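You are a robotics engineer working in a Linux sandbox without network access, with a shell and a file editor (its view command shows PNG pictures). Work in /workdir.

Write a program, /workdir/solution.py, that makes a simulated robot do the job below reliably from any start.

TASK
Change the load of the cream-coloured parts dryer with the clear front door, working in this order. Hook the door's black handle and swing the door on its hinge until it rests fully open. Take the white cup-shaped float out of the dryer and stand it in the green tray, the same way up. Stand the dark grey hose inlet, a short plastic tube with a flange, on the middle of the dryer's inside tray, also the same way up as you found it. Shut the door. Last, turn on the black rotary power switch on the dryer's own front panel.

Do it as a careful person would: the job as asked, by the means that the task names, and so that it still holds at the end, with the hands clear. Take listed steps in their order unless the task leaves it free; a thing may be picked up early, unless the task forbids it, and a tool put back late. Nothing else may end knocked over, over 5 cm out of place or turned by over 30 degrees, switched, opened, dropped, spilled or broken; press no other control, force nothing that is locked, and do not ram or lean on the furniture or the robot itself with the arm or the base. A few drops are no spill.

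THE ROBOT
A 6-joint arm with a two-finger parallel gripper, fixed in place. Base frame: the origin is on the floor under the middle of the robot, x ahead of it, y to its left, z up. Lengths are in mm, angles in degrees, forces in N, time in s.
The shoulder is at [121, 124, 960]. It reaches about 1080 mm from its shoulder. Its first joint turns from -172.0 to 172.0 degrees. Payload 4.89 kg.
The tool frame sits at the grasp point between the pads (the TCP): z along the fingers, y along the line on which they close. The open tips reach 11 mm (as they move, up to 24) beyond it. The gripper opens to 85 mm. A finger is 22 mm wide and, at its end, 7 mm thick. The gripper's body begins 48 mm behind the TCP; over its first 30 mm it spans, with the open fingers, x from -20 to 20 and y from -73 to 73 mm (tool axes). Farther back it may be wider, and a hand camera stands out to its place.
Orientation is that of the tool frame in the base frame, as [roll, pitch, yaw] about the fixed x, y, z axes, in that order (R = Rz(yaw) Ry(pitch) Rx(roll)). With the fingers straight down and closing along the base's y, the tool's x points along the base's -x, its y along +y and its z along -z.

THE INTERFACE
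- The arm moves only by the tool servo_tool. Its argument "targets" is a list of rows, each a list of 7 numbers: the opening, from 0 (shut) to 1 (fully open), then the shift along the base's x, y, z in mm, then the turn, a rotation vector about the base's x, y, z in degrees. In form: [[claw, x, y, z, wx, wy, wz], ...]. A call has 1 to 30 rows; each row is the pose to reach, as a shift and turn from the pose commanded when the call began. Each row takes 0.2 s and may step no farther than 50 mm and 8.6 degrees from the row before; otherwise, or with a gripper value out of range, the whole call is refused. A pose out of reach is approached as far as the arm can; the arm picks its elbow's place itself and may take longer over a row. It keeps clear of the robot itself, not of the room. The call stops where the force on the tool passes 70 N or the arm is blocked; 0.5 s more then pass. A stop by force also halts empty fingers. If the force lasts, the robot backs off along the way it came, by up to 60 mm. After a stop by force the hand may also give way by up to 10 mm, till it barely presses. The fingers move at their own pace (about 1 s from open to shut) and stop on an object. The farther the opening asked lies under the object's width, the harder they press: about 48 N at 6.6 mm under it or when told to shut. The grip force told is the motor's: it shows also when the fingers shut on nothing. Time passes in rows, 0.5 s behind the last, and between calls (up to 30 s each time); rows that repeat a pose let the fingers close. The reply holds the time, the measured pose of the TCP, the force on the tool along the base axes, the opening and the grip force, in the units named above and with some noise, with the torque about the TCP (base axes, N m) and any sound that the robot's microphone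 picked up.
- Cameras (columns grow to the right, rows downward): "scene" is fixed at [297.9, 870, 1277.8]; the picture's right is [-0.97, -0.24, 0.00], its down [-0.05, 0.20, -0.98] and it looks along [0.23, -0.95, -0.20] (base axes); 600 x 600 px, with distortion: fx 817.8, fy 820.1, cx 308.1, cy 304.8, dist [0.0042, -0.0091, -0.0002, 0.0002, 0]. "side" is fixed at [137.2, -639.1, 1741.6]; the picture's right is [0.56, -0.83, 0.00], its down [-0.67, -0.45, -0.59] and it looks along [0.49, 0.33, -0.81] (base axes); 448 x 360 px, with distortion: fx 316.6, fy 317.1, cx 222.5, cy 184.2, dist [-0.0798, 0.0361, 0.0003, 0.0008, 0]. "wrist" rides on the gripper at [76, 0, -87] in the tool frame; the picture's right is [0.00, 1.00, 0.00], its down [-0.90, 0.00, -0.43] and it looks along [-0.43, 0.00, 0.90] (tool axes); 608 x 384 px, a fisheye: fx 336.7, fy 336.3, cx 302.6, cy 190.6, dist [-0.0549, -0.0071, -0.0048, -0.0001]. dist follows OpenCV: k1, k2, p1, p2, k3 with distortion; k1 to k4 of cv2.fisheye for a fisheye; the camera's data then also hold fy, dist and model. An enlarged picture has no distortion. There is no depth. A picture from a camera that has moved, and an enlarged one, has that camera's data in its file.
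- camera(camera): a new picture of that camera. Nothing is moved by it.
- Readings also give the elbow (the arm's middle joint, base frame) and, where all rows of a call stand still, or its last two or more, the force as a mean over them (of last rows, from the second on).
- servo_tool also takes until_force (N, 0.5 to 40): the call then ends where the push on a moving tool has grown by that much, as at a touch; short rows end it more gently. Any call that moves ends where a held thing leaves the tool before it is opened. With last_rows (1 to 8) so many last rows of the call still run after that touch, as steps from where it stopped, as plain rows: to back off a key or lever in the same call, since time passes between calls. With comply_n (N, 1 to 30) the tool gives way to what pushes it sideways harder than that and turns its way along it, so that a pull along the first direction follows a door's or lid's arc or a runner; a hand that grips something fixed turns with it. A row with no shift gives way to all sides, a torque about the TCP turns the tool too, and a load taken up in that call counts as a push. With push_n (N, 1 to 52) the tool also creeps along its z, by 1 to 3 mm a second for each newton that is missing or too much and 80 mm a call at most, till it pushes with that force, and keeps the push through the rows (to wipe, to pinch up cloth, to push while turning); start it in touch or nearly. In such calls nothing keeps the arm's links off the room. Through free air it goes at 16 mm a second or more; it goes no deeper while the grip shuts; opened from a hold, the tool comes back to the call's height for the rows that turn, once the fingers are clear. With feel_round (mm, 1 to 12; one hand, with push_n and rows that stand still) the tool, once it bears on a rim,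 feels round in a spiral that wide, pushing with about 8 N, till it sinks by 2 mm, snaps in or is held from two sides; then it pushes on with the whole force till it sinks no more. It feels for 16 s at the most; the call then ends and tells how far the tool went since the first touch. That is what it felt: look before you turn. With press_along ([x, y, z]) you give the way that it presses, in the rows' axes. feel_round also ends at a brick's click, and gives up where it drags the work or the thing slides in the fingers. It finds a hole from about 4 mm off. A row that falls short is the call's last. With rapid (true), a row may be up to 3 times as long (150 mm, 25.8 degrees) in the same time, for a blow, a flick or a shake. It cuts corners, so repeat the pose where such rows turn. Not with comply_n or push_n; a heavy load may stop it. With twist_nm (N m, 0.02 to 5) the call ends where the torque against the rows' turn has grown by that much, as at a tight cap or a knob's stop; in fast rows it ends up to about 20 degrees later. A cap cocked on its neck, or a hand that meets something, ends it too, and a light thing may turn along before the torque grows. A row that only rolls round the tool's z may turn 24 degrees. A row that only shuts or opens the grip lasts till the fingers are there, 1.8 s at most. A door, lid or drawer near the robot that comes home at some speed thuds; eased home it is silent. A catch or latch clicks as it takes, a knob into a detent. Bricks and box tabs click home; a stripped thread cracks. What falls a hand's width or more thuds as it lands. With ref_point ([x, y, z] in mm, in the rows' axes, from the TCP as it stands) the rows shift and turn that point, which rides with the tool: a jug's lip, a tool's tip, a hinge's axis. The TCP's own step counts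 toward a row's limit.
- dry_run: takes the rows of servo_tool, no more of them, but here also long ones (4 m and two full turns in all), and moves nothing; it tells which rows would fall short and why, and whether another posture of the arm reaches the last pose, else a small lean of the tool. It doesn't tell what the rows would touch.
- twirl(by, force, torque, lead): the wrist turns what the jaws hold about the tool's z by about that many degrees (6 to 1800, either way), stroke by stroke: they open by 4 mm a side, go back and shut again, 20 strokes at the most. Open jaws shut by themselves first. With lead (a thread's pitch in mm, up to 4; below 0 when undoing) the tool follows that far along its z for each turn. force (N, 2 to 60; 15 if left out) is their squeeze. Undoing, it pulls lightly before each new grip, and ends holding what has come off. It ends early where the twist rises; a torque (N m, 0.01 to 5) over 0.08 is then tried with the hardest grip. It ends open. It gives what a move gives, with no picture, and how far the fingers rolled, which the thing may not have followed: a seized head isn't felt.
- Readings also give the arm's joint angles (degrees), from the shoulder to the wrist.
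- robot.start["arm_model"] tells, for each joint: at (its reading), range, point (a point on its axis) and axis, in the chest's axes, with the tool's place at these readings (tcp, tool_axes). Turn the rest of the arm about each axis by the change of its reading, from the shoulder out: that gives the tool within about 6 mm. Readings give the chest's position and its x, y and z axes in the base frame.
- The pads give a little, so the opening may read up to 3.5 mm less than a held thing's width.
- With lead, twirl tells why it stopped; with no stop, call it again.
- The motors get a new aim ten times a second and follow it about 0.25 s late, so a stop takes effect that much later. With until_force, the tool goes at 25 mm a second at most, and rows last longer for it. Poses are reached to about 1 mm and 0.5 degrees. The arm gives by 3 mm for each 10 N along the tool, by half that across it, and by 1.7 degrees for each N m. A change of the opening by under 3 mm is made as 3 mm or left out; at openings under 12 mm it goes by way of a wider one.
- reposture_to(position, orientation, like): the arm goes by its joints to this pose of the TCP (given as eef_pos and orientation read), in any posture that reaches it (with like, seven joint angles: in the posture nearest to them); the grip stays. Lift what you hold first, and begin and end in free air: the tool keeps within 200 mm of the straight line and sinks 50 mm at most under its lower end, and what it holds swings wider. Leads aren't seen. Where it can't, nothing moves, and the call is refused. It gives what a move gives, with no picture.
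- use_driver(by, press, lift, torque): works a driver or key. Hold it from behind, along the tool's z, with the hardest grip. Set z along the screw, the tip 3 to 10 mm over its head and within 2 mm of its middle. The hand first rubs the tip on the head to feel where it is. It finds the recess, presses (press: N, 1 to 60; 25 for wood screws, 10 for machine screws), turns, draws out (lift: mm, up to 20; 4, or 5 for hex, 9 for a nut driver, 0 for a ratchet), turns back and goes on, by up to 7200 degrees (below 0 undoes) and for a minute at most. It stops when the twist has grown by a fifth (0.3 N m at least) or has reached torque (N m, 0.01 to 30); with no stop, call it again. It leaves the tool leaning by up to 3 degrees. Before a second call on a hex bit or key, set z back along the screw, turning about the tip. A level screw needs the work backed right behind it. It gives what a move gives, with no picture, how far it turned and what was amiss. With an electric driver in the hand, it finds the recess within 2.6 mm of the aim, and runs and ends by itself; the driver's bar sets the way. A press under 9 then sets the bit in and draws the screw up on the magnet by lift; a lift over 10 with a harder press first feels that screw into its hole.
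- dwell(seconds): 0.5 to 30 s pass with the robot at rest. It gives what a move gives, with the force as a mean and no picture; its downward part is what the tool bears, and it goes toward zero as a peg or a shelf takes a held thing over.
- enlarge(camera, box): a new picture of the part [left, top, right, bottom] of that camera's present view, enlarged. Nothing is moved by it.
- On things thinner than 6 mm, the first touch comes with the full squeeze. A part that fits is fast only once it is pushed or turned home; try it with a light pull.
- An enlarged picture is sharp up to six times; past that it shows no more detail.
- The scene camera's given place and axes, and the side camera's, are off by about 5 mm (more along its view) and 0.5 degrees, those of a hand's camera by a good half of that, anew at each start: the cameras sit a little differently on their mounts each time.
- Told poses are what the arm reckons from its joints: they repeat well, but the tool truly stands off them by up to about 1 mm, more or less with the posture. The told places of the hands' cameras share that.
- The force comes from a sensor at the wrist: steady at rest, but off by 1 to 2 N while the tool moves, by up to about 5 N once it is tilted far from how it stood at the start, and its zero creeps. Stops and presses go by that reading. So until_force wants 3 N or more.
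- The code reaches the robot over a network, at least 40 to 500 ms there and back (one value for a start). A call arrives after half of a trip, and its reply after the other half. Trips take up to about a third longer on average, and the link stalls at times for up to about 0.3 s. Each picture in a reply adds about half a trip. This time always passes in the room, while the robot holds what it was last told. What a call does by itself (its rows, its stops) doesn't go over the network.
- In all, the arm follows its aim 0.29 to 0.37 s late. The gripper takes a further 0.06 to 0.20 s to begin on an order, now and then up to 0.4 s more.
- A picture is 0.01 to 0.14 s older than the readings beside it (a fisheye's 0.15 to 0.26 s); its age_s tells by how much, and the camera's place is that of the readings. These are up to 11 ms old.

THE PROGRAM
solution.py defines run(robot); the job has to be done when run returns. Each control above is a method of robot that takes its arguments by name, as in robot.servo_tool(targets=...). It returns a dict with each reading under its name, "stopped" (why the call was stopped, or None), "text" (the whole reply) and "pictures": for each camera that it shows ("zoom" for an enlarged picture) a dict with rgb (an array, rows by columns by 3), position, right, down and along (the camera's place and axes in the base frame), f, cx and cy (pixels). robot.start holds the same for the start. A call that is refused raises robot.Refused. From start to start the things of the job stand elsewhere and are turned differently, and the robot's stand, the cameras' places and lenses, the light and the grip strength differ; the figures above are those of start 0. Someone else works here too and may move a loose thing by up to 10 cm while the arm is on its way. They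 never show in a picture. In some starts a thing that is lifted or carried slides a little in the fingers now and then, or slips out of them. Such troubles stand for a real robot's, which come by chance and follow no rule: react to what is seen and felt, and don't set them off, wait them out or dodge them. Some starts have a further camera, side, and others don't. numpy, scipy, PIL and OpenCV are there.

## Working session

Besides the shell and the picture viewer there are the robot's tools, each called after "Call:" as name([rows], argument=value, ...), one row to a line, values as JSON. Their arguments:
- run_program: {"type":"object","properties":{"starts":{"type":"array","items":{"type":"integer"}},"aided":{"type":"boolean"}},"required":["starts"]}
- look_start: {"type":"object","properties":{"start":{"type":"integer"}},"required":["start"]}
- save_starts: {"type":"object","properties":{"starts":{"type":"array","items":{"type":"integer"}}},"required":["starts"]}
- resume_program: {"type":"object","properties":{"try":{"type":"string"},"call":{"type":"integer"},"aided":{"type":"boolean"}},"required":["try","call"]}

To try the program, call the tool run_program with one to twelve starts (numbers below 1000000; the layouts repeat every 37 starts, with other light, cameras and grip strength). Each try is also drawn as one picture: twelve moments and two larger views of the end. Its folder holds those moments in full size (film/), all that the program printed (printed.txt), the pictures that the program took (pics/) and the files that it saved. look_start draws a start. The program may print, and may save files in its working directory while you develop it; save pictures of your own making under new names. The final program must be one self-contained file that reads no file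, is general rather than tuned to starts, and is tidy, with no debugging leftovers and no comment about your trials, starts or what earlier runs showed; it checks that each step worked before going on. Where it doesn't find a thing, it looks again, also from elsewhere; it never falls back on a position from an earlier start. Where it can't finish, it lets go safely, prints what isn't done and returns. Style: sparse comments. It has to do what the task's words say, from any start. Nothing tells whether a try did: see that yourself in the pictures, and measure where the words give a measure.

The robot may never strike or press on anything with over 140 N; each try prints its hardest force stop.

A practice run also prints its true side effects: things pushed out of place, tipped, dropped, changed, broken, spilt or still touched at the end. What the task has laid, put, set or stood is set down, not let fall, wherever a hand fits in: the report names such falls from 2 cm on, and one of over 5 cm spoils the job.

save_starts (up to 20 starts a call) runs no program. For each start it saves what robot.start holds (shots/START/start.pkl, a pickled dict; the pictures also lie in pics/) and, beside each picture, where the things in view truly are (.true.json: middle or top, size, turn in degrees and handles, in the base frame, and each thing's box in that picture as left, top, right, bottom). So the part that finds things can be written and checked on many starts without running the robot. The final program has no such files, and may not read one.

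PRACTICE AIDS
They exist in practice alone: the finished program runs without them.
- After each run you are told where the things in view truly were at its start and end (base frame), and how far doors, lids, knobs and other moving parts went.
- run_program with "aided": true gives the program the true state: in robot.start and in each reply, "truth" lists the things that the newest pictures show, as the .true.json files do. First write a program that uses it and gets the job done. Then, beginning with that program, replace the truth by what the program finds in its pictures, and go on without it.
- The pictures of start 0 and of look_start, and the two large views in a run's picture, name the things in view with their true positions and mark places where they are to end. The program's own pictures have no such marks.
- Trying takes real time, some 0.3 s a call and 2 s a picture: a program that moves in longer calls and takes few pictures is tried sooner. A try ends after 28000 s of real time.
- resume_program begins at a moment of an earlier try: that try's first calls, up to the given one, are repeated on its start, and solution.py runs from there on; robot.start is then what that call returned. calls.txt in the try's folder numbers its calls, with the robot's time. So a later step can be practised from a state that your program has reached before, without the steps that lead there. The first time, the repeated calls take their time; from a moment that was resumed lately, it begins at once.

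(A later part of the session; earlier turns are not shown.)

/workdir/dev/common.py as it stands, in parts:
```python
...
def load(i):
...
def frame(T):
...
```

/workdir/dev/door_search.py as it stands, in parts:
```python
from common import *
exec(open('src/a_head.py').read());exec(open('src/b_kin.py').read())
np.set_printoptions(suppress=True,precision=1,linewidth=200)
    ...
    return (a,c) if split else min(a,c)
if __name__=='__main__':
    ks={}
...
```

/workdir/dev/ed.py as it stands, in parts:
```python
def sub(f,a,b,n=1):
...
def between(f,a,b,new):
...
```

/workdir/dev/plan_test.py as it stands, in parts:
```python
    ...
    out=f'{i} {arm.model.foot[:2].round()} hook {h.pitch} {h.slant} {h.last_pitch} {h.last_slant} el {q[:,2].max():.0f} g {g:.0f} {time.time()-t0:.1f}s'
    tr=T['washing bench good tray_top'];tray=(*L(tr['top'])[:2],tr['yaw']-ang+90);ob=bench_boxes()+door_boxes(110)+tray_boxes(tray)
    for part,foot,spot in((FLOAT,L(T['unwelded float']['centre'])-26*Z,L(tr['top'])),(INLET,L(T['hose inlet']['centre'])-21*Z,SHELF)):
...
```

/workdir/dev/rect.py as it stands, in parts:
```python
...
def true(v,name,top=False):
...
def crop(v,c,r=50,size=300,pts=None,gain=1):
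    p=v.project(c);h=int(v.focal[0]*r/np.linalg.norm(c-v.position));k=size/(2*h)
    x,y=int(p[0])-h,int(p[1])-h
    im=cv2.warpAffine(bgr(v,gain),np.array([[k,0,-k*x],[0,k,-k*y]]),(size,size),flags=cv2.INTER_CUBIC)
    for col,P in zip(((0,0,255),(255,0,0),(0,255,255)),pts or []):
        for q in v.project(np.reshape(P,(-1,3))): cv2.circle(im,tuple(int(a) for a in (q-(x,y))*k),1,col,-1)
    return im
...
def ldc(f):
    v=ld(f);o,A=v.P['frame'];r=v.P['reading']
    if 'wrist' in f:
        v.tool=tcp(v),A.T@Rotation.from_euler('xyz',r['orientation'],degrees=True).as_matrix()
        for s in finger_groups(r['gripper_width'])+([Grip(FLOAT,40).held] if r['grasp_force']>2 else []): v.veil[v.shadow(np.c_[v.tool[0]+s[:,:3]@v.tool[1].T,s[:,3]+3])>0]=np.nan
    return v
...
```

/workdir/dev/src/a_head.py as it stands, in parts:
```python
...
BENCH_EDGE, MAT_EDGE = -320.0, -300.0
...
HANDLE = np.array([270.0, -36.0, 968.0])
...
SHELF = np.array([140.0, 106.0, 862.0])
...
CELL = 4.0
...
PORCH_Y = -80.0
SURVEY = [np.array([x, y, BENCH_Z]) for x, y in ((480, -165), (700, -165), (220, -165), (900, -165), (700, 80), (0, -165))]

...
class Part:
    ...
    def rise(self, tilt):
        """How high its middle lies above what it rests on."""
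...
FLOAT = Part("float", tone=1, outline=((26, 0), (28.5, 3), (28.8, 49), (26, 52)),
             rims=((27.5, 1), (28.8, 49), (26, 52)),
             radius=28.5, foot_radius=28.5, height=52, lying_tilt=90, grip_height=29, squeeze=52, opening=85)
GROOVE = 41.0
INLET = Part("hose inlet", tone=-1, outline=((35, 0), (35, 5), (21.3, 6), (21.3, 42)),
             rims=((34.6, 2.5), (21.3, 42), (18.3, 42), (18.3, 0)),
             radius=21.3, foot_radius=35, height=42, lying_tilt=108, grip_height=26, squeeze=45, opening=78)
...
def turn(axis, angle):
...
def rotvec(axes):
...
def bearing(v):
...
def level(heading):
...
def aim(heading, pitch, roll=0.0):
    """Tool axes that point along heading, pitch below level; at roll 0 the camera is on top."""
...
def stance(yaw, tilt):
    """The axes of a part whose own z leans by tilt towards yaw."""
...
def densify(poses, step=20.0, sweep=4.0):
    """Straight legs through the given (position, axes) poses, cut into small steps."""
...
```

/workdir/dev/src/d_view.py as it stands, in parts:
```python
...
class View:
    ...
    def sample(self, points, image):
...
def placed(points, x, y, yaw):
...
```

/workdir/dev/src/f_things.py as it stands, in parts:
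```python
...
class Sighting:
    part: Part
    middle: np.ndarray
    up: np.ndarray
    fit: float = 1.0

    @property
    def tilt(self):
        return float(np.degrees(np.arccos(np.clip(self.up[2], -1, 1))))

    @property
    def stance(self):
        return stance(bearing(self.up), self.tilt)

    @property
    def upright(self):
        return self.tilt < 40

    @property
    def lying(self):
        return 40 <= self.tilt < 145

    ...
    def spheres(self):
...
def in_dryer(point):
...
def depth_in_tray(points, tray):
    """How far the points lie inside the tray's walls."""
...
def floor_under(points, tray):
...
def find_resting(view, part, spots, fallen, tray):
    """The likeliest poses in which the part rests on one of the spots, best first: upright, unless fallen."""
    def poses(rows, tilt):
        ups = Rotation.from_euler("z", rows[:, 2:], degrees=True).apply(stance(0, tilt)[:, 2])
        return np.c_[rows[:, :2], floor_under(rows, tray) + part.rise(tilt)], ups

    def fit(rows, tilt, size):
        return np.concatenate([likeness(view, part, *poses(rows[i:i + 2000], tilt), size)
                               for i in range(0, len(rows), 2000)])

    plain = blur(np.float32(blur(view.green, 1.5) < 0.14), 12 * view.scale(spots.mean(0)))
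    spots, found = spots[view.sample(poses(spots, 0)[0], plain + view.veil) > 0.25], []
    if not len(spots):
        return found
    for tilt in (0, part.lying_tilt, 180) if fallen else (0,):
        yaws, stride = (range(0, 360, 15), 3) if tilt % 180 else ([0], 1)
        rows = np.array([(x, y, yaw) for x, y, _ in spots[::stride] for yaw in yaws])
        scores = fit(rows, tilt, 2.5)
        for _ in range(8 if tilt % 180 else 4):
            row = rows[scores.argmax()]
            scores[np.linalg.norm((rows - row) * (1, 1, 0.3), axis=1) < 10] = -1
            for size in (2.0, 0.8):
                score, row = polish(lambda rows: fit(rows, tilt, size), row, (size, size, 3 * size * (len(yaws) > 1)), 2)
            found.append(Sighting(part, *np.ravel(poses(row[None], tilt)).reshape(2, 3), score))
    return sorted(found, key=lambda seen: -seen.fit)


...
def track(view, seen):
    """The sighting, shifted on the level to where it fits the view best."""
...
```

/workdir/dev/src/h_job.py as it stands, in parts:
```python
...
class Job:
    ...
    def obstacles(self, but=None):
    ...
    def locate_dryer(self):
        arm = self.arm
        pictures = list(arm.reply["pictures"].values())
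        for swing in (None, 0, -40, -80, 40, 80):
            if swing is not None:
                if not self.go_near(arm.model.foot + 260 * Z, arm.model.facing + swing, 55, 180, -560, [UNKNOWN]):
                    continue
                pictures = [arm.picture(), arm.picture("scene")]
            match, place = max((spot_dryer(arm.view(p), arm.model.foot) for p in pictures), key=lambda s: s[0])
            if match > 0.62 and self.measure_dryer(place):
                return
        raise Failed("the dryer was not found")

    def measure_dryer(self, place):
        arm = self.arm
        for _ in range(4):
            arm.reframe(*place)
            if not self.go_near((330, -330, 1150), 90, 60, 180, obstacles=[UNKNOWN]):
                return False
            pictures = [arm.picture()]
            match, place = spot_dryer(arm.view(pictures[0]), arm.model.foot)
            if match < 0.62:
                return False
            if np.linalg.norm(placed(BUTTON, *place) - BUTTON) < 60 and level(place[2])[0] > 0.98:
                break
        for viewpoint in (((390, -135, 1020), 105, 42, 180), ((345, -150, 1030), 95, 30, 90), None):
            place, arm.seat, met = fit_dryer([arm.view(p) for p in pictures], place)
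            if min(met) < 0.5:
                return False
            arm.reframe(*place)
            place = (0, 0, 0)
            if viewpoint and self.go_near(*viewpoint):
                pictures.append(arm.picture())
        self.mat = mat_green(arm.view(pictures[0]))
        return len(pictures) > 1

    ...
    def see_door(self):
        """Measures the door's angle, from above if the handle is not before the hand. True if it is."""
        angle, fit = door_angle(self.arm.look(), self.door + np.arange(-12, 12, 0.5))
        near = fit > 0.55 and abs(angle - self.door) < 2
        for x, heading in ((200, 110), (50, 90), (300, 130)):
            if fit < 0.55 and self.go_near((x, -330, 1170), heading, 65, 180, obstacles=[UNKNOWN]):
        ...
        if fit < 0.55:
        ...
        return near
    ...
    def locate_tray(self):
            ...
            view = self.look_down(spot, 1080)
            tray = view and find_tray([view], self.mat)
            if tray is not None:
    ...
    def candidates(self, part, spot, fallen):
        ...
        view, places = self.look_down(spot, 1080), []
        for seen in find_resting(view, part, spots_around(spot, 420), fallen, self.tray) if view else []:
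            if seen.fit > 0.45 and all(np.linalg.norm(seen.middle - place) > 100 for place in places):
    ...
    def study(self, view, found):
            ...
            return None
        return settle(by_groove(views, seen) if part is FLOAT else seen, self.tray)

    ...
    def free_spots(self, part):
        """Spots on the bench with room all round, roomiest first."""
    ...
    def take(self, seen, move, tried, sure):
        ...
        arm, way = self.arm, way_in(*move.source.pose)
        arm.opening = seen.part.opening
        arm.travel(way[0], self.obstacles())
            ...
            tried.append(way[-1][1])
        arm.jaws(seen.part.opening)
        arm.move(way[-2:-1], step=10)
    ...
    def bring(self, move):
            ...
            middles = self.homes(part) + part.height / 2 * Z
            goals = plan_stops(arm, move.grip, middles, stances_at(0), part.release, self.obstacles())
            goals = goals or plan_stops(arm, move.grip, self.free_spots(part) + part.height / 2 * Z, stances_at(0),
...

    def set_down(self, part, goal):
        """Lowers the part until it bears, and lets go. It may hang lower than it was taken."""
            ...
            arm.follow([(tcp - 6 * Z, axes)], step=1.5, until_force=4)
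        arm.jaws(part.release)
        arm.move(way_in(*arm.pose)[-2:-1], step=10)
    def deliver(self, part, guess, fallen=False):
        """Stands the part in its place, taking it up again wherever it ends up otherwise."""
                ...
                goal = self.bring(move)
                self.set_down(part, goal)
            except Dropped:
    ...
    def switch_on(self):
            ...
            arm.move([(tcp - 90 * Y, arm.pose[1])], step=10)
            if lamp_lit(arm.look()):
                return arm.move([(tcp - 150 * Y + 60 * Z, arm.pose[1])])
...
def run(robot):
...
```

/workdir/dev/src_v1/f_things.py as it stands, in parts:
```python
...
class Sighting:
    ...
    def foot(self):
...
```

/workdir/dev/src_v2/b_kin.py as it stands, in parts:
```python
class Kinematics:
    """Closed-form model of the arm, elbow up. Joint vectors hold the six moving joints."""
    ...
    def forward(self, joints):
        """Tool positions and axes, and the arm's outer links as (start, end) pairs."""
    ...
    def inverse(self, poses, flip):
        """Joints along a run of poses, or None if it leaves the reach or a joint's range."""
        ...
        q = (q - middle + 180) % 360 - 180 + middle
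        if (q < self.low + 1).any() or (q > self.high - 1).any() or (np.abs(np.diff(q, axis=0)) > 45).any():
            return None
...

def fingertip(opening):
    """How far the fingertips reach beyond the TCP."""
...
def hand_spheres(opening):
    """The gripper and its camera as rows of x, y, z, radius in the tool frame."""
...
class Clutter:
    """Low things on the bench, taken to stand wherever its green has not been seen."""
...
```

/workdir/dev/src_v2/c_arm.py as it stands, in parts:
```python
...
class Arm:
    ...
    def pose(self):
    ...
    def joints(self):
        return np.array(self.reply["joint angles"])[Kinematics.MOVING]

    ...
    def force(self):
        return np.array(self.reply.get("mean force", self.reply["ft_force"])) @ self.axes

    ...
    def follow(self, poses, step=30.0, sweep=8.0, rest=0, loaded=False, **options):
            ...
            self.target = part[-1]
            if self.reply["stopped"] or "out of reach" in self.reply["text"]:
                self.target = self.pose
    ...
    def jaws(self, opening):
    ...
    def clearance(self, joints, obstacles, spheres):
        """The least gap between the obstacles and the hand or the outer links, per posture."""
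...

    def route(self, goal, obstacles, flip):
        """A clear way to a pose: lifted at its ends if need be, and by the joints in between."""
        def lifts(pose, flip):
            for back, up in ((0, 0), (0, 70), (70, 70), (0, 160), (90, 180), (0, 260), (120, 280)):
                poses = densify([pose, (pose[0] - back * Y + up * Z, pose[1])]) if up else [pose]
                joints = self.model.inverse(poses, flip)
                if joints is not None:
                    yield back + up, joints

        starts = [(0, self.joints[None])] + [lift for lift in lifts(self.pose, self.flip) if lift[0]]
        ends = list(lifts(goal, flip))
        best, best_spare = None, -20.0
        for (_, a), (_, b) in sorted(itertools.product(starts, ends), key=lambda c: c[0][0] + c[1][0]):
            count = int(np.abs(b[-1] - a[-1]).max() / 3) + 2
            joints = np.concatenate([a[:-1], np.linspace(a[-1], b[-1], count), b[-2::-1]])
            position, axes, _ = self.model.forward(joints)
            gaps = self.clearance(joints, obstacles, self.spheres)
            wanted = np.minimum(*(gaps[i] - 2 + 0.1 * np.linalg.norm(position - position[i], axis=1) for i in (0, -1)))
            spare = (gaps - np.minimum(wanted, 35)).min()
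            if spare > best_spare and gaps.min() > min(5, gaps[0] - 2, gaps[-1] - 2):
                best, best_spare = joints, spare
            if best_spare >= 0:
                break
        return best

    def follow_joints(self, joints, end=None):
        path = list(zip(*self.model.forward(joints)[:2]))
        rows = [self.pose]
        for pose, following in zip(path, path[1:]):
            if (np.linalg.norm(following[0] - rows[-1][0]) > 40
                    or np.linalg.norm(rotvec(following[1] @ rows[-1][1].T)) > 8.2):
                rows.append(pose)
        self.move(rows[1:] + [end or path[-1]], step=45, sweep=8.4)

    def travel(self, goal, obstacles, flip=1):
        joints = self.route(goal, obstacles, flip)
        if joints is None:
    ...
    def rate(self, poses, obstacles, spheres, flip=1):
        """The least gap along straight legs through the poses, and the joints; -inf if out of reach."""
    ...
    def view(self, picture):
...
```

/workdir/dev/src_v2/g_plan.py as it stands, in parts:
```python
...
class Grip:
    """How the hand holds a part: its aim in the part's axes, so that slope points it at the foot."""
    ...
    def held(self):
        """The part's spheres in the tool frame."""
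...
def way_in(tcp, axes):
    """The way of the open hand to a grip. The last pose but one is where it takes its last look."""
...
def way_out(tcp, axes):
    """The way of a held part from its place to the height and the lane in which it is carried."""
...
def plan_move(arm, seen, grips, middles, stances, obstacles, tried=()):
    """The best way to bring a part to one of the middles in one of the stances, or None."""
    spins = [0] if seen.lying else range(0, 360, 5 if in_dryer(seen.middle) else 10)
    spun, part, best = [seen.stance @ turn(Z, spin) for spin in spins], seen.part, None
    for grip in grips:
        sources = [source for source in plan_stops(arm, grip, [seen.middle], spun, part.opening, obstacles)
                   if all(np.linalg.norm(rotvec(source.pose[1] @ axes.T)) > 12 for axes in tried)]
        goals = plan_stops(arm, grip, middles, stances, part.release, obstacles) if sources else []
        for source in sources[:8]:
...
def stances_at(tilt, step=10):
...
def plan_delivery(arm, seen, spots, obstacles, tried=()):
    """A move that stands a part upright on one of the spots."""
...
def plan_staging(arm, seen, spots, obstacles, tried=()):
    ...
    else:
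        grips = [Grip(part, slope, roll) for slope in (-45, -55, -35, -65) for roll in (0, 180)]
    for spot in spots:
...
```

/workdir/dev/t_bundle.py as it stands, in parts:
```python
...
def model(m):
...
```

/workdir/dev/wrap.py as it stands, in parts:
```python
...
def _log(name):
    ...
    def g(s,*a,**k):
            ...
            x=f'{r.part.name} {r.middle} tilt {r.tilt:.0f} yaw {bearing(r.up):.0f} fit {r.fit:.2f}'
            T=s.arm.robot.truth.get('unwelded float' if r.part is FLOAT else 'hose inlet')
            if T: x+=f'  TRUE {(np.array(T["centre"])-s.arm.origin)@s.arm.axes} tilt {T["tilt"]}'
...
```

```bash
cd /workdir/dev; cat > sim.py <<'E'
"""offline stand-in: perfect arm, truth in place of vision; tests the planning only"""
from common import *
from rect import *
import rect as M, time, traceback
class Refused(Exception): pass
class Fake:
    Refused=Refused
    def __init__(s,i,seed,mode):
        st,T=load(i);s.start=st;s.o,s.F,ang=frame(T);s.yaw=ang-90;L=lambda p:(np.array(p)-s.o)@s.F
        s.rng=np.random.default_rng(seed*100+i);s.mode=mode
        s.model=Kinematics(st);s.p=np.array(st['eef_pos']);s.R=Rotation.from_euler('xyz',st['orientation'],degrees=True).as_matrix()
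        s.q=np.array(st['joint angles'])[Kinematics.MOVING];s.w=85.;s.held=None;s.n=0;s.rows=0;s.door=0.;s.log=[]
        W=st['pictures']['wrist'];s.W=dict(W);s.W['rgb']=np.full((384,608,3),100,'u1');s.cam=((W['position']-s.p)@s.R,[W[k]@s.R for k in('right','down','along')])
        tr=T['washing bench good tray_top'];s.tray=np.array([*L(tr['top'])[:2],tr['yaw']-s.yaw])
        s.parts={FLOAT:[L(T['unwelded float']['centre']),np.eye(3)],INLET:[L(T['hose inlet']['centre']),np.eye(3)]}
        s.discs=[(L(t['centre']),47) for k,t in T.items() if 'shell' in k]
        # stand-ins for the two steel blocks: wherever there is room
        for _ in range(2):
            for x in s.rng.permutation(np.arange(560,1000,10)):
                c=np.array([x,-165,810.])
                if s.free(c,58,None): s.discs.append((c,52));break
        s.drops=dict(float=mode.count('f'),inlet=mode.count('i'));s.left=None;s.moved='t' not in mode
    def free(s,c,r,part,tray=True):
        if any(np.linalg.norm((c-d)[:2])<r+q for d,q in s.discs): return False
        if any(np.linalg.norm((c-m)[:2])<r+p.foot_radius for p,(m,_) in s.parts.items() if p is not part and (s.held is None or p is not s.held[0])): return False
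        return not tray or depth_in_tray(c,s.tray)<-17-r or part is not None and depth_in_tray(c,s.tray)>r
    def tool(s): return (s.p-s.o)@s.F,s.F.T@s.R
    def reply(s,stopped=None,text=''):
        s.n+=1
        return {'eef_pos':s.p.tolist(),'orientation':Rotation.from_matrix(s.R).as_euler('xyz',degrees=True).tolist(),'joint angles':np.insert(s.q,2,0).tolist(),'ft_force':[0,0,0],'gripper_width':56 if s.held else s.w,'grasp_force':30 if s.held else 0,'stopped':stopped,'text':text,'heard':'click','pictures':{}}
    def dwell(s,**k): return s.reply()
    def camera(s,camera):
        P=dict(s.W);P['position']=s.p+s.R@s.cam[0]
        for k,a in zip(('right','down','along'),s.cam[1]): P[k]=s.R@a
        s.n+=1;return {'pictures':{camera:P}}
    def reposture_to(s,position,orientation,like):
        s.p=np.array(position);s.R=Rotation.from_euler('xyz',orientation,degrees=True).as_matrix();s.q=np.delete(like,2);return s.reply()
    def drop(s):
        part=s.held[0];t,_=s.tool();tilt=s.rng.choice([0,part.lying_tilt,part.lying_tilt,180]) if 'L' in s.mode else 0
        for k in range(500):
            c=t+s.rng.normal(size=3)*(15+k/4);c[2]=floor_under(c,s.tray)+part.rise(tilt);r=38 if tilt%180 else part.foot_radius
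            if in_dryer(c) and np.abs(c-SHELF)[:2].max()<50 or (c[1]<15-r or c[0]>450+r) and c[1]>-300 and s.free(c,r,part): break
        s.parts[part]=[c,stance(s.rng.uniform(0,360),tilt)];s.held=None;s.log.append(f'drop {part.name[:5]} {c[:2].round()} t{tilt} y{bearing(s.parts[part][1][:,2]):.0f} tray{depth_in_tray(c,s.tray):.0f}')
    def servo_tool(s,targets,**k):
        p0,R0=s.p,s.R;prev=np.zeros(7);assert 1<=len(targets)<=30
        for row in np.array(targets):
            R=Rotation.from_rotvec(row[4:],degrees=True).as_matrix()@R0
            if np.linalg.norm((row-prev)[1:4])>50 or np.linalg.norm(rotvec(R@s.R.T))>8.6: raise Refused('step')
            prev=row;low,high=s.model.low.copy(),s.model.high.copy()
            s.model.low=low-4;s.model.high=high+4
            q=s.model.inverse([(p0+row[1:4],R)],1 if s.q[4]>0 else -1);s.model.low,s.model.high=low,high
            if q is None:
                f=lambda q:np.r_[(s.model.forward(q)[0][0]-p0-row[1:4]),5*rotvec(s.model.forward(q)[1][0]@R.T)]
                r=optimize.least_squares(f,s.q);q=r.x[None]
                if r.cost>1: s.log.append('OUT');return s.reply(text='out of reach')
                if q[0,1]<np.interp(q[0,0],(25,34,50,70,104),(-30,-18,-15,-14.5,-3))-1.5 or q[0,2]>157: s.log.append('MAST'+str(q[0,:3].round()))
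            s.p,s.R,s.q=p0+row[1:4],R,q[0];s.rows+=1;t,A=s.tool();w=row[0]*85
            if s.held:
                part,m,a=s.held;s.parts[part]=[t+A@m,A@a]
                if w>60: s.held=None
                elif s.left is not None:
                    s.left-=1
                    if s.left<0: s.drops['float' if part is FLOAT else 'inlet']-=1;s.left=None;s.drop();return s.reply('left')
                if s.held and part is FLOAT and not s.moved:
                    s.moved=True;old=s.tray.copy()
                    for _ in range(200):
                        s.tray=old+np.r_[level(s.rng.uniform(0,360))[:2]*s.rng.uniform(40,100),s.rng.uniform(-20,20)]
                        cs=placed(np.array([(i*105,j*85,0) for i in(-1,1) for j in(-1,1)]),*s.tray)
                        if cs[:,1].max()<0 and cs[:,1].min()>-330 and all(depth_in_tray(d,s.tray)<-17-q for d,q in s.discs+[(s.parts[INLET][0],35)]): s.log.append(f'tray {s.tray.round()}');break
                    else: s.tray=old
            elif w<53<s.w:
                for part,(m,a) in s.parts.items():
                    if np.linalg.norm(m-t)<22:
                        s.held=(part,(m-t)@A,A.T@a);s.left=s.rng.integers(8,60) if s.drops['float' if part is FLOAT else 'inlet']>0 else None
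            h=turn(Z,-s.door)@HANDLE
            if w<16 and np.linalg.norm((t+6*A[:,2]-h)[:2])<40: s.door=float(np.clip(bearing(HANDLE)-bearing(t+6*A[:,2]),0,110))
            s.w=w
        return s.reply()
def shows(view,p): return np.isfinite(view.sample(np.reshape(p,(-1,3)),view.veil)).mean()
def patch(f,job):
    G=M.__dict__;arm=job.arm
    def place():
        o=(f.o-arm.origin)@arm.axes;return (o[0],o[1],f.yaw-bearing(arm.axes[:,0]))
    G['spot_dryer']=lambda v,foot:(0.9,place());G['fit_dryer']=lambda vs,p:(place(),np.zeros(6),[1]);G['mat_green']=lambda v:0.3
    G['door_angle']=lambda v,a:(f.door,0.8 if shows(v,turn(Z,-f.door)@HANDLE+np.arange(-48,49,8)[:,None]*Z)>0.25 else 0.1)
    G['find_tray']=lambda vs,mat,guess=None:f.tray.copy() if max(shows(v,placed(np.array([(i*105,j*85,850) for i in(-1,0,1) for j in(-1,0,1) if i or j]),*f.tray)) for v in vs)>(0.6 if guess is None else 0.2) else None
    def seen(part): return Sighting(part,f.parts[part][0].copy(),f.parts[part][1][:,2].copy(),0.85)
    def resting(v,part,spots,fallen,tray):
        t=seen(part);return [t] if (fallen or t.tilt<10) and len(spots) and np.linalg.norm((spots-t.middle)[:,:2],axis=1).min()<10 and shows(v,t.spheres[:,:3])>0.7 else []
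    G['find_resting']=resting;G['refine']=lambda vs,s:seen(s.part) if min(shows(v,s.spheres[:,:3]) for v in vs)>0.5 else Sighting(s.part,s.middle,s.up,0.4);G['by_groove']=lambda vs,s:s
    G['track']=lambda v,s:seen(s.part) if np.linalg.norm(seen(s.part).middle-s.middle)<40 and shows(v,s.spheres[:,:3])>0.4 else Sighting(s.part,s.middle,s.up,0.1)
    G['lamp_lit']=lambda v:True
    def update(c,view,mat,known=None):
        vis=np.isfinite(view.sample(c.cells,view.veil));taken=np.zeros_like(vis)
        for d,r in f.discs+[(m,p.foot_radius) for p,(m,_) in f.parts.items() if not(f.held and f.held[0] is p) and (known is None or np.linalg.norm(known[:,:3].mean(0)-m)>30)]: taken|=np.linalg.norm((c.cells-d)[...,:2],axis=-1)<r+4
        x,y=c.cells[...,0],c.cells[...,1];taken|=(y>15)&(x<450)
        c.free=np.where(vis,~(taken&(y>MAT_EDGE+8)),c.free);c.room=ndimage.distance_transform_edt(c.free,CELL)
    Clutter.update=update
def trial(i,seed,mode,verbose=False):
    f=Fake(i,seed,mode);job=Job(f);patch(f,job);t0=time.time();worths=[];looks=[]
    pl=job.plan
    def plan(*a):
        m=pl(*a);worths.append(round(m.worth) if m else None);return m
    job.plan=plan;gn=job.go_near
    def go(*a,**k):
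        r=gn(*a,**k)
        if not r: looks.append(np.round(a[0]).astype(int).tolist())
        return r
    job.go_near=go;M.Job=lambda r:job;out=[];M.print=lambda *a:out.append(' '.join(map(str,a)));lg=job.let_go
    def let_go():
        out.append('@'+'>'.join(x.name for x in traceback.extract_tb(sys.exc_info()[2])[1:])+f' tcp{f.tool()[0].round()} q{f.q.round()}')
        if not verbose: lg()
    job.let_go=let_go
    try: M.run(f)
    except Exception: out.append(traceback.format_exc()[-600:])
    (a,A),(b,B)=f.parts[FLOAT],f.parts[INLET]
    ok=not out and depth_in_tray(a,f.tray)>25 and A[2,2]>.99 and B[2,2]>.99 and np.linalg.norm((b-SHELF)[:2])<10 and f.door<1
    return ok,f'{i}/{seed} foot{job.arm.model.foot[:2].round()} {"ok" if ok else "FAIL"} calls {f.n} {time.time()-t0:.0f}s w{worths} {"nolook "+str(looks) if looks else ""} {f.log[:6] or ""} {" ".join(o.split("Not done")[0] for o in out)}',f,job
if __name__=='__main__':
    mode=sys.argv[1];seeds=eval(sys.argv[2]);ids=eval(sys.argv[3]) if len(sys.argv)>3 else range(37);n=g=0
    for seed in seeds:
        for i in ids:
            ok,line,f,_=trial(i,seed,mode);n+=1;g+=ok
            if not ok or 'v' in mode or 'MAST' in line or 'OUT' in line: print(line,flush=True)
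    print(mode,g,'of',n)
E
export OMP_NUM_THREADS=1; (python sim.py v [0] "range(0,19)" > a.txt & python sim.py v [0] "range(19,37)" > b.txt; wait); cat a.txt b.txt
```

```text
0/0 foot[ 398. -771.] ok calls 106 10s w[17, 20]   
1/0 foot[ 397. -721.] ok calls 108 4s w[21, 20]   
2/0 foot[ 398. -721.] ok calls 108 3s w[21, 20]   
3/0 foot[ 397. -672.] ok calls 106 4s w[21, 20]   
4/0 foot[ 440. -704.] ok calls 106 16s w[9, 19]   
5/0 foot[ 448. -671.] ok calls 106 5s w[21, 18]   
6/0 foot[ 398. -772.] ok calls 108 4s w[22, 21]   
7/0 foot[ 133. -672.] ok calls 105 7s w[17, 22]   
8/0 foot[ 490. -704.] FAIL calls 83 9s w[17, 22]   @shut_door>hook_handle>travel tcp[140. -50. 900.] q[  23.   38.  104.  187.  107. -164.] Stopped: there is no clear way for the arm. 
9/0 foot[ 247. -672.] ok calls 106 7s w[17, 21]   
10/0 foot[ 348. -672.] ok calls 118 7s w[15, 21]   
11/0 foot[ 397. -672.] ok calls 106 12s w[16, 19]   
12/0 foot[ 440. -754.] ok calls 108 4s w[21, 22]   
13/0 foot[ 348. -721.] ok calls 106 9s w[15, 21]   
14/0 foot[ 440. -704.] ok calls 106 13s w[7, 19]   
15/0 foot[ 348. -721.] ok calls 117 5s w[21, 20]   
16/0 foot[ 347. -771.] ok calls 106 8s w[16, 21]   
17/0 foot[ 448. -722.] ok calls 106 11s w[17, 18]   
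18/0 foot[ 397. -721.] ok calls 133 9s w[21, 22, 20]   
v 18 of 19
19/0 foot[ 398. -772.] ok calls 107 9s w[15, 21]   
20/0 foot[ 398. -771.] ok calls 106 3s w[19, 20]   
21/0 foot[ 390. -754.] ok calls 106 7s w[11, 20]   
22/0 foot[ 440. -704.] ok calls 140 5s w[21, 21, 21]   
23/0 foot[ 448. -722.] ok calls 106 4s w[21, 18]   
24/0 foot[ 490. -754.] FAIL calls 82 9s w[20, 22] nolook [[480, -165, 1080], [700, -165, 1080]]  @shut_door>hook_handle>travel tcp[140. -50. 900.] q[  21.   41.   96.  183.  106. -165.] Stopped: there is no clear way for the arm. 
25/0 foot[ 397. -721.] ok calls 109 5s w[21, 11]   
26/0 foot[ 448. -722.] ok calls 108 4s w[21, 22]   
27/0 foot[ 347. -771.] ok calls 106 7s w[17, 21]   
28/0 foot[ 490. -654.] ok calls 109 10s w[17, 10]   
29/0 foot[ 440. -704.] ok calls 106 5s w[21, 19]   
30/0 foot[ 397. -672.] ok calls 118 10s w[17, 20]   
31/0 foot[ -68. -672.] ok calls 105 5s w[19, 22]   
32/0 foot[  90. -654.] ok calls 104 7s w[17, 21]   
33/0 foot[ 347. -772.] ok calls 108 5s w[21, 22]   
34/0 foot[ 348. -672.] ok calls 117 10s w[19, 21]   
35/0 foot[ 348. -672.] ok calls 108 8s w[17, 20]   
36/0 foot[ 397. -672.] ok calls 106 9s w[17, 20]   
v 17 of 18/workdir/dev/src/c_arm.py:51: UserWarning: Gimbal lock detected. Setting third angle to zero since it is not possible to uniquely determine all angles.
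  reply = getattr(self.robot, control)(**arguments)
/workdir/dev/src/c_arm.py:51: UserWarning: Gimbal lock detected. Setting third angle to zero since it is not possible to uniquely determine all angles.
  reply = getattr(self.robot, control)(**arguments)
```

```bash
cd /workdir/dev; python - <<'E'
from ed import *
between('b_kin.py','        if (q < self.low + 1).any()','def fingertip','''        return q if self.allows(q) and (np.abs(np.diff(q, axis=0)) < 45).all() else None

    def allows(self, joints, play=0.0):
        """Whether the postures keep within the joints' ranges and the elbow clear of the mast."""
        lean = np.interp(joints[:, 0], (25, 34, 50, 70, 104), (-30, -18, -15, -14.5, -3))
        return min((joints - self.low - 1).min(), (self.high - 1 - joints).min(), (joints[:, 1] - lean).min()) >= -play


''')
between('c_arm.py','    def route(','    def follow_joints','''    def route(self, goal, obstacles, flip):
        """A clear way to a pose, by the joints: lifted at its ends or by way of free air if need be."""
        def lifts(pose, flip):
            for back, up in ((0, 0), (0, 70), (70, 70), (0, 160), (90, 180), (0, 260), (120, 280)):
                poses = densify([pose, (pose[0] - back * Y + up * Z, pose[1])]) if up else [pose]
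                joints = self.model.inverse(poses, flip)
                if joints is not None:
                    yield back + up, joints

        def ways():
            starts = [(0, self.joints[None])] + [lift for lift in lifts(self.pose, self.flip) if lift[0]]
            pairs = sorted(itertools.product(starts, lifts(goal, flip)), key=lambda pair: pair[0][0] + pair[1][0])
            yield from ((a, [], b) for (_, a), (_, b) in pairs)
            for ((_, a), (_, b)), point in itertools.product(pairs[:8], FREE_AIR):
                hub = self.model.inverse([(point, aim(90, 80, 180))], 1)
                if hub is not None:
                    yield a, [np.r_[hub[0, :5], end[-1, 5]] for end in (a, b)], b

        best, best_spare = None, -20.0
        for a, vias, b in ways():
            knots = [a[-1], *vias, b[-1]]
            legs = [np.linspace(p, q, int(np.abs(q - p).max() / 3) + 2)[1:] for p, q in zip(knots, knots[1:])]
            joints = np.concatenate([a, *legs, b[-2::-1]])
            if not self.model.allows(joints, play=2):
                continue
            position = self.model.forward(joints)[0]
            gaps = self.clearance(joints, obstacles, self.spheres)
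            wanted = np.minimum(*(gaps[i] - 2 + 0.1 * np.linalg.norm(position - position[i], axis=1) for i in (0, -1)))
            spare = (gaps - np.minimum(wanted, 35)).min()
            if spare > best_spare and gaps.min() > min(5, gaps[0] - 2, gaps[-1] - 2):
                best, best_spare = joints, spare
            if best_spare >= 0:
                break
        return best

''')
sub('a_head.py','''SURVEY =''','''FREE_AIR = np.array([(x, y, z) for z in (1100, 1220) for y in (-300, -390) for x in (200, 50, 400, 650)], float)
SURVEY =''')
E
sed -i 's/^import rect as M, time, traceback/import rect as M, time, traceback, warnings;warnings.simplefilter("ignore")/' sim.py
cat > both.sh <<'E'
#!/bin/sh
cd /workdir/dev; export OMP_NUM_THREADS=1 OPENBLAS_NUM_THREADS=1; (python sim.py $1 "$2" "range(0,19)" > a.txt 2>&1 & python sim.py $1 "$2" "range(19,37)" > b.txt 2>&1; wait); cat a.txt b.txt | cut -c1-${3:-420}
E
chmod +x both.sh; ./both.sh t [1]
```

```text
9/1 foot[ 247. -672.] FAIL calls 2 1s w[] nolook [[330, -330, 1150], [247, -672, 1220], [247, -672, 1220], [247, -672, 1220], [247, -672, 1220], [247, -672, 1220]]  @locate_dryer tcp[ 561. -351. 1198.] q[-107.   -8.   89.   81.   90. -107.] Stopped: the dryer was not found. 
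t 18 of 19
t 18 of 18
```

```bash
cd /workdir/dev; python - <<'E'
from ed import *
between('b_kin.py','        return q if self.allows(q)','def fingertip','''        return q if self.leeway(q).min() > 0 and (np.abs(np.diff(q, axis=0)) < 45).all() else None

    def leeway(self, joints):
        """By how many degrees each posture keeps within the joints' ranges and the elbow clear of the mast."""
        lean = np.interp(joints[:, 0], (25, 34, 50, 70, 104), (-30, -18, -15, -14.5, -3))
        return np.c_[joints - self.low - 1, self.high - 1 - joints, joints[:, 1] - lean].min(1)


''')
sub('c_arm.py','''            if not self.model.allows(joints, play=2):
''','''            leeway = self.model.leeway(joints)
            if leeway.min() < min(leeway[0], 0) - 2:
''')
E
python sim.py vt [1] [9,31,8,24]; time ./both.sh iL [2]
```

```text
9/1 foot[ 247. -672.] ok calls 123 9s w[17, 16]  ['tray [ 619. -132.  280.]'] 
31/1 foot[ -68. -672.] ok calls 111 6s w[19, 22]  ['tray [ 403. -194. -104.]'] 
8/1 foot[ 490. -704.] ok calls 124 14s w[17, 22]  ['tray [ 399. -175.  111.]'] 
24/1 foot[ 490. -754.] ok calls 136 12s w[20, 12, 22]  ['tray [ 633. -153.   67.]'] 
vt 4 of 4
6/2 foot[ 398. -772.] FAIL calls 86 6s w[22, 21]  ['drop hose  [456. -59.] t108 y-107 tray-57'] @load>deliver>plan>plan tcp[ 456. -219.  903.] q[-77.  30. 142. 228.  62. 163.] Stopped: the hand cannot get at the hose inlet. 
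8/2 foot[ 490. -704.] FAIL calls 452 106s w[17, 22, 24, 24, 24, 24, 24, 24, 24, 24, 24, 24, 24, 24, 24, 24, 24]  ['drop hose  [650. -77.] t180 y101 tray-141'] @load>deliver tcp[189. -94. 923.] q[ 15.  28.  89. 122.  90.   5.] Stopped: the hose inlet could not be stood in its place. 
iL 17 of 19
30/2 foot[ 397. -672.] FAIL calls 95 12s w[17, 20]  ['drop hose  [121. 105.] t108 y-178 tray-148'] @load>deliver>plan>plan tcp[195. -44. 917.] q[-45.  33. 125. 216.  72. 169.] Stopped: the hand cannot get at the hose inlet. 
iL 17 of 18
real	5m1.635s
user	7m51.162s
sys	0m0.359s
```

```bash
cd /workdir/dev; cat > t.py <<'E'
from sim import *
def dbg(i,seed,mode):
    ok,line,f,job=trial(i,seed,mode,True);import builtins;P=builtins.print;P(line[:200])
    part=INLET;seen=Sighting(part,f.parts[part][0],f.parts[part][1][:,2]);ob=job.obstacles(but=part);arm=job.arm
    P('spots',job.free_spots(part)[:,:2].tolist(),'tray',f.tray,[d[:2].round() for d,_ in f.discs])
    if seen.lying:
        grips = [Grip(part, slope, roll) for slope in (0, -20, 20, -45, 45, -65) for roll in (0, 180)]+[Grip(part, 0, roll, spin) for spin in (0, -50, 50) for roll in (90, 270)]
        for g in grips:
            pose=g.pose(seen.middle,seen.stance);z=pose[1][:,2];ps=way_in(*pose)+way_out(*pose)[1:]
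            gap,q=arm.rate(ps,ob,hand_spheres(part.opening))
            worst=None if q is None else int(np.argmin([arm.clearance(q,[o],hand_spheres(part.opening)).min() for o in ob]))
            P(g.slope,g.roll,g.spin,'head %.0f pitch %.0f y %.2f'%(bearing(z),np.degrees(np.arcsin(-z[2])),pose[1][2,1]),round(gap,1),worst)
    else:
        for spot in job.free_spots(part):
            middle=spot+part.rise(108)*Z
            P(spot,[(lambda m:m and round(m.worth))(plan_delivery(arm,Sighting(part,middle,a[:,2]),spot[None],ob)) for a in stances_at(108,30)])
dbg(6,2,'iL');dbg(30,2,'iL')
Job.deliver.__code__=Job.deliver.__code__.replace(co_consts=tuple(3 if c==16 else c for c in Job.deliver.__code__.co_consts))
dbg(8,2,'iL')
E
python t.py
```

```text
6/2 foot[ 398. -772.] FAIL calls 84 8s w[22, 21]  ['drop hose  [456. -59.] t108 y-107 tray-57'] @load>deliver>plan>plan tcp[ 456. -219.  903.] q[-77.  30. 142. 228.  62. 163.] Stopped: the hand cannot
spots [[300.0, -108.0], [208.0, -108.0], [664.0, -96.0], [376.0, -80.0]] tray [ 512.7 -201.5  311. ] [array([ 252., -257.]), array([ 148., -257.]), array([ 800., -165.]), array([ 990., -165.])]
0 0 0.0 head 73 pitch 72 y -0.00 -9.6 19
0 180 0.0 head 73 pitch 72 y 0.00 -inf None
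-20 0 0.0 head -107 pitch 88 y 0.00 -4.5 18
-20 180 0.0 head -107 pitch 88 y -0.00 -inf None
20 0 0.0 head 73 pitch 52 y -0.00 -12.4 19
20 180 0.0 head 73 pitch 52 y 0.00 -inf None
-45 0 0.0 head -107 pitch 63 y 0.00 -32.4 4
-45 180 0.0 head -107 pitch 63 y -0.00 -inf None
45 0 0.0 head 73 pitch 27 y -0.00 -35.1 0
45 180 0.0 head 73 pitch 27 y 0.00 -inf None
-65 0 0.0 head -107 pitch 43 y 0.00 -inf None
-65 180 0.0 head -107 pitch 43 y -0.00 -inf None
0 90 0 head 73 pitch 72 y 0.31 -5.4 19
0 270 0 head 73 pitch 72 y -0.31 -5.4 19
0 90 -50 head 149 pitch 38 y 0.31 -12.4 19
0 270 -50 head 149 pitch 38 y -0.31 -12.4 19
0 90 50 head -2 pitch 38 y 0.31 -13.7 9
0 270 50 head -2 pitch 38 y -0.31 -13.7 9
30/2 foot[ 397. -672.] FAIL calls 93 14s w[17, 20]  ['drop hose  [121. 105.] t108 y-178 tray-148'] @load>deliver>plan>plan tcp[195. -44. 917.] q[-45.  33. 125. 216.  72. 169.] Stopped: the hand cannot
spots [[492.0, -76.0], [172.0, -136.0], [656.0, -64.0], [480.0, -196.0]] tray [ 329.5 -117.4   94. ] [array([  87., -224.]), array([ -18., -224.]), array([ 590., -165.]), array([ 720., -165.])]
0 0 0.0 head 2 pitch 72 y -0.00 -inf None
0 180 0.0 head 2 pitch 72 y 0.00 -inf None
-20 0 0.0 head -178 pitch 88 y 0.00 -108.8 4
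-20 180 0.0 head -178 pitch 88 y -0.00 -108.8 4
20 0 0.0 head 2 pitch 52 y -0.00 -inf None
20 180 0.0 head 2 pitch 52 y 0.00 -inf None
-45 0 0.0 head -178 pitch 63 y 0.00 -109.3 4
-45 180 0.0 head -178 pitch 63 y -0.00 -109.3 4
45 0 0.0 head 2 pitch 27 y -0.00 -inf None
45 180 0.0 head 2 pitch 27 y 0.00 -inf None
-65 0 0.0 head -178 pitch 43 y 0.00 -123.3 4
-65 180 0.0 head -178 pitch 43 y -0.00 -123.3 4
0 90 0 head 2 pitch 72 y 0.31 -inf None
0 270 0 head 2 pitch 72 y -0.31 -inf None
0 90 -50 head 77 pitch 38 y 0.31 -inf None
0 270 -50 head 77 pitch 38 y -0.31 6.1 2
0 90 50 head -74 pitch 38 y 0.31 -inf None
0 270 50 head -74 pitch 38 y -0.31 -inf None
8/2 foot[ 490. -704.] FAIL calls 125 25s w[17, 22, 24, 24]  ['drop hose  [650. -77.] t180 y101 tray-141'] @load>deliver tcp[189. -94. 923.] q[ 15.  28.  89. 122.  90.   5.] Stopped: the hose inlet cou
spots [[188.0, -88.0], [584.0, -72.0], [268.0, -68.0], [736.0, -64.0]] tray [ 453. -153.  119.] [array([ 206., -224.]), array([ 102., -224.]), array([ 670., -165.]), array([ 880., -165.])]
[188. -88. 800.] [7, None, None, None, None, None, None, None, 17, 17, None, 10]
[584. -72. 800.] [None, None, None, None, None, None, None, None, None, None, None, None]
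[268. -68. 800.] [None, None, None, None, None, None, None, 16, None, None, None, None]
[736. -64. 800.] [None, None, None, None, None, None, None, None, None, None, 11, None]
```

```bash
cd /workdir/dev; python - <<'E'
from ed import *
sub('g_plan.py','''    @property
    def squeeze(self):
        return self.part.height - 8 if self.roll % 180 else self.part.squeeze
''','''    @property
    def opening(self):
        return self.part.height + 16 if self.roll % 180 else self.part.opening

    @property
    def squeeze(self):
        return self.part.height - 8 if self.roll % 180 else self.part.squeeze
''')
sub('g_plan.py','''    spun, part, best = [seen.stance @ turn(Z, spin) for spin in spins], seen.part, None''','''    spun, best = [seen.stance @ turn(Z, spin) for spin in spins], None''')
sub('g_plan.py','spun, part.opening, obstacles)','spun, grip.opening, obstacles)')
sub('g_plan.py','middles, stances, part.release, obstacles) if sources','middles, stances, seen.part.release, obstacles) if sources')
between('g_plan.py','''        grips = [Grip(part, slope, roll) for slope in (-45, -55, -35, -65)''',None,'''        grips = [Grip(part, slope, roll) for slope in (-45, -35, -55, -28, -65) for roll in (0, 180)]
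    middles = spots + part.rise(tilt) * Z
    for spot, middle in zip(spots, middles):
        sequels = [(plan_delivery(arm, Sighting(part, middle, axes[:, 2]), spot[None], obstacles), axes)
                   for axes in stances_at(tilt, 30)]
        stances = [axes for sequel, axes in sequels if sequel and sequel.worth > 10]
        laid = plan_move(arm, seen, grips, [middle], stances, obstacles, tried)
        if laid:
            return laid
    move = move or plan_move(arm, seen, grips, middles, stances_at(tilt, 30), obstacles, tried)
    if move or seen.lying:
        return move
    return plan_move(arm, seen, [Grip(part, -85)], spots + part.rise(180) * Z, stances_at(180), obstacles, tried)


''')
sub('h_job.py','arm.opening = seen.part.opening','arm.opening = move.grip.opening')
sub('h_job.py','arm.jaws(seen.part.opening)','arm.jaws(move.grip.opening)')
sub('f_things.py','''    return sorted(found, key=lambda seen: -seen.fit)''','''    return sorted((seen for seen in found if seen.middle[1] > BENCH_EDGE + 5), key=lambda seen: -seen.fit)''')
E
tail -5 src/g_plan.py; python sim.py viL [2] [6,8,30]; cat > t_in.py <<'E'
from rect import *
# scores of the true part in all close views (track) and in-dryer views
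import collections
S=collections.defaultdict(list)
for f in sorted(glob.glob('/workdir/runs/01[789]*/p*wrist.pkl')):
    v=ldc(f)
    if v.P['reading']['grasp_force']>2: continue
    for part,name in((INLET,'hose inlet'),(FLOAT,'float')):
        T=true(v,name)
        if not T or T['tilt']>5: continue
        d=np.linalg.norm(T['c']-v.tool[0]);off=np.linalg.norm(np.cross(T['c']-v.tool[0],v.tool[1][:,2]))
        if d<200 and off<60:
            s=track(v,Sighting(part,T['c'],Z));S[name,bool(in_dryer(T['c'])),0 if d<30 else 1 if d<125 else 2].append((s.fit,np.linalg.norm(s.middle-T['c'])))
np.set_printoptions(precision=2)
for k,r in sorted(S.items()): r=np.array(r);print(k,len(r),np.sort(r[:,0])[:4],np.median(r[:,0]).round(2),r[:,1].max().round(1))
E
python t_in.py
```

```text
    if move or seen.lying:
        return move
    return plan_move(arm, seen, [Grip(part, -85)], spots + part.rise(180) * Z, stances_at(180), obstacles, tried)


6/2 foot[ 398. -772.] FAIL calls 86 7s w[22, 21]  ['drop hose  [456. -59.] t108 y-107 tray-57'] @load>deliver>plan>plan tcp[ 456. -219.  903.] q[-77.  30. 142. 228.  62. 163.] Stopped: the hand cannot get at the hose inlet. 
8/2 foot[ 490. -704.] ok calls 177 16s w[17, 22, 8, 10, 22]  ['drop hose  [650. -77.] t180 y101 tray-141'] 
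30/2 foot[ 397. -672.] FAIL calls 95 13s w[17, 20]  ['drop hose  [121. 105.] t108 y-178 tray-148'] @load>deliver>plan>plan tcp[195. -44. 917.] q[-45.  33. 125. 216.  72. 169.] Stopped: the hand cannot get at the hose inlet. 
viL 1 of 3
('float', False, 1) 21 [0.64 0.75 0.8  0.8 ] 0.89 6.9
('float', False, 2) 3 [0.87 0.88 0.9 ] 0.88 3.8
('float', True, 0) 14 [0.49 0.56 0.64 0.66] 0.71 5.6
('float', True, 1) 20 [0.55 0.57 0.59 0.6 ] 0.69 7.0
('float', True, 2) 21 [0.71 0.76 0.77 0.78] 0.8 7.1
('hose inlet', False, 0) 20 [0.53 0.62 0.67 0.68] 0.77 6.2
('hose inlet', False, 1) 26 [0.75 0.76 0.78 0.78] 0.83 6.5
('hose inlet', False, 2) 32 [0.68 0.73 0.75 0.76] 0.81 7.1
('hose inlet', True, 1) 16 [0.66 0.67 0.68 0.77] 0.79 4.3
```

```bash
cd /workdir/dev; python - <<'E'
from ed import *
sub('g_plan.py','''    @property
    def squeeze(self):''','''    @property
    def release(self):
        return self.opening if self.roll % 180 else 2 * self.part.foot_radius + 14

    @property
    def squeeze(self):''')
sub('a_head.py','''    @property
    def release(self):
        return 2 * self.foot_radius + 14

''','')
sub('g_plan.py','seen.part.release','grip.release')
sub('h_job.py','stances_at(0), part.release, self.obstacles())','stances_at(0), move.grip.release, self.obstacles())')
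sub('h_job.py','''                                        part.release, self.obstacles())''','''                                        move.grip.release, self.obstacles())''')
sub('h_job.py','arm.jaws(part.release)','arm.jaws(arm.grip.release)')
sub('h_job.py','def set_down(self, part, goal)','def set_down(self, goal)')
sub('h_job.py','self.set_down(part, goal)','self.set_down(goal)')
E
python sim.py viL [2] [6,30];  time ./both.sh fL [3]
```

```text
6/2 foot[ 398. -772.] FAIL calls 86 7s w[22, 21]  ['drop hose  [456. -59.] t108 y-107 tray-57'] @load>deliver>plan>plan tcp[ 456. -219.  903.] q[-77.  30. 142. 228.  62. 163.] Stopped: the hand cannot get at the hose inlet. 
30/2 foot[ 397. -672.] FAIL calls 95 13s w[17, 20]  ['drop hose  [121. 105.] t108 y-178 tray-148'] @load>deliver>plan>plan tcp[195. -44. 917.] q[-45.  33. 125. 216.  72. 169.] Stopped: the hand cannot get at the hose inlet. 
viL 0 of 2
16/3 foot[ 347. -771.] FAIL calls 57 15s w[16]  ['drop float [238. -37.] t90 y129 tray-60'] @unload>deliver>plan>plan tcp[ 266. -195.  904.] q[-59.  31. 138. 226.  69. 167.] Stopped: the hand cannot get at the float. 
fL 18 of 19
32/3 foot[  90. -654.] FAIL calls 50 11s w[17]  ['drop float [151.  76.] t90 y-122 tray-485'] @unload>deliver>plan>plan tcp[195. -44. 917.] q[-41.  28. 129. 198.  41. 139.] Stopped: the hand cannot get at the float. 
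33/3 foot[ 347. -772.] FAIL calls 57 12s w[21]  ['drop float [173. -29.] t90 y-171 tray-237'] @unload>deliver>plan>plan tcp[ 145. -187.  904.] q[ -30.   35.  126.  218.  111. -167.] Stopped: the hand cannot get at the float. 
fL 16 of 18
real	4m0.331s
user	7m16.271s
sys	0m0.555s
```

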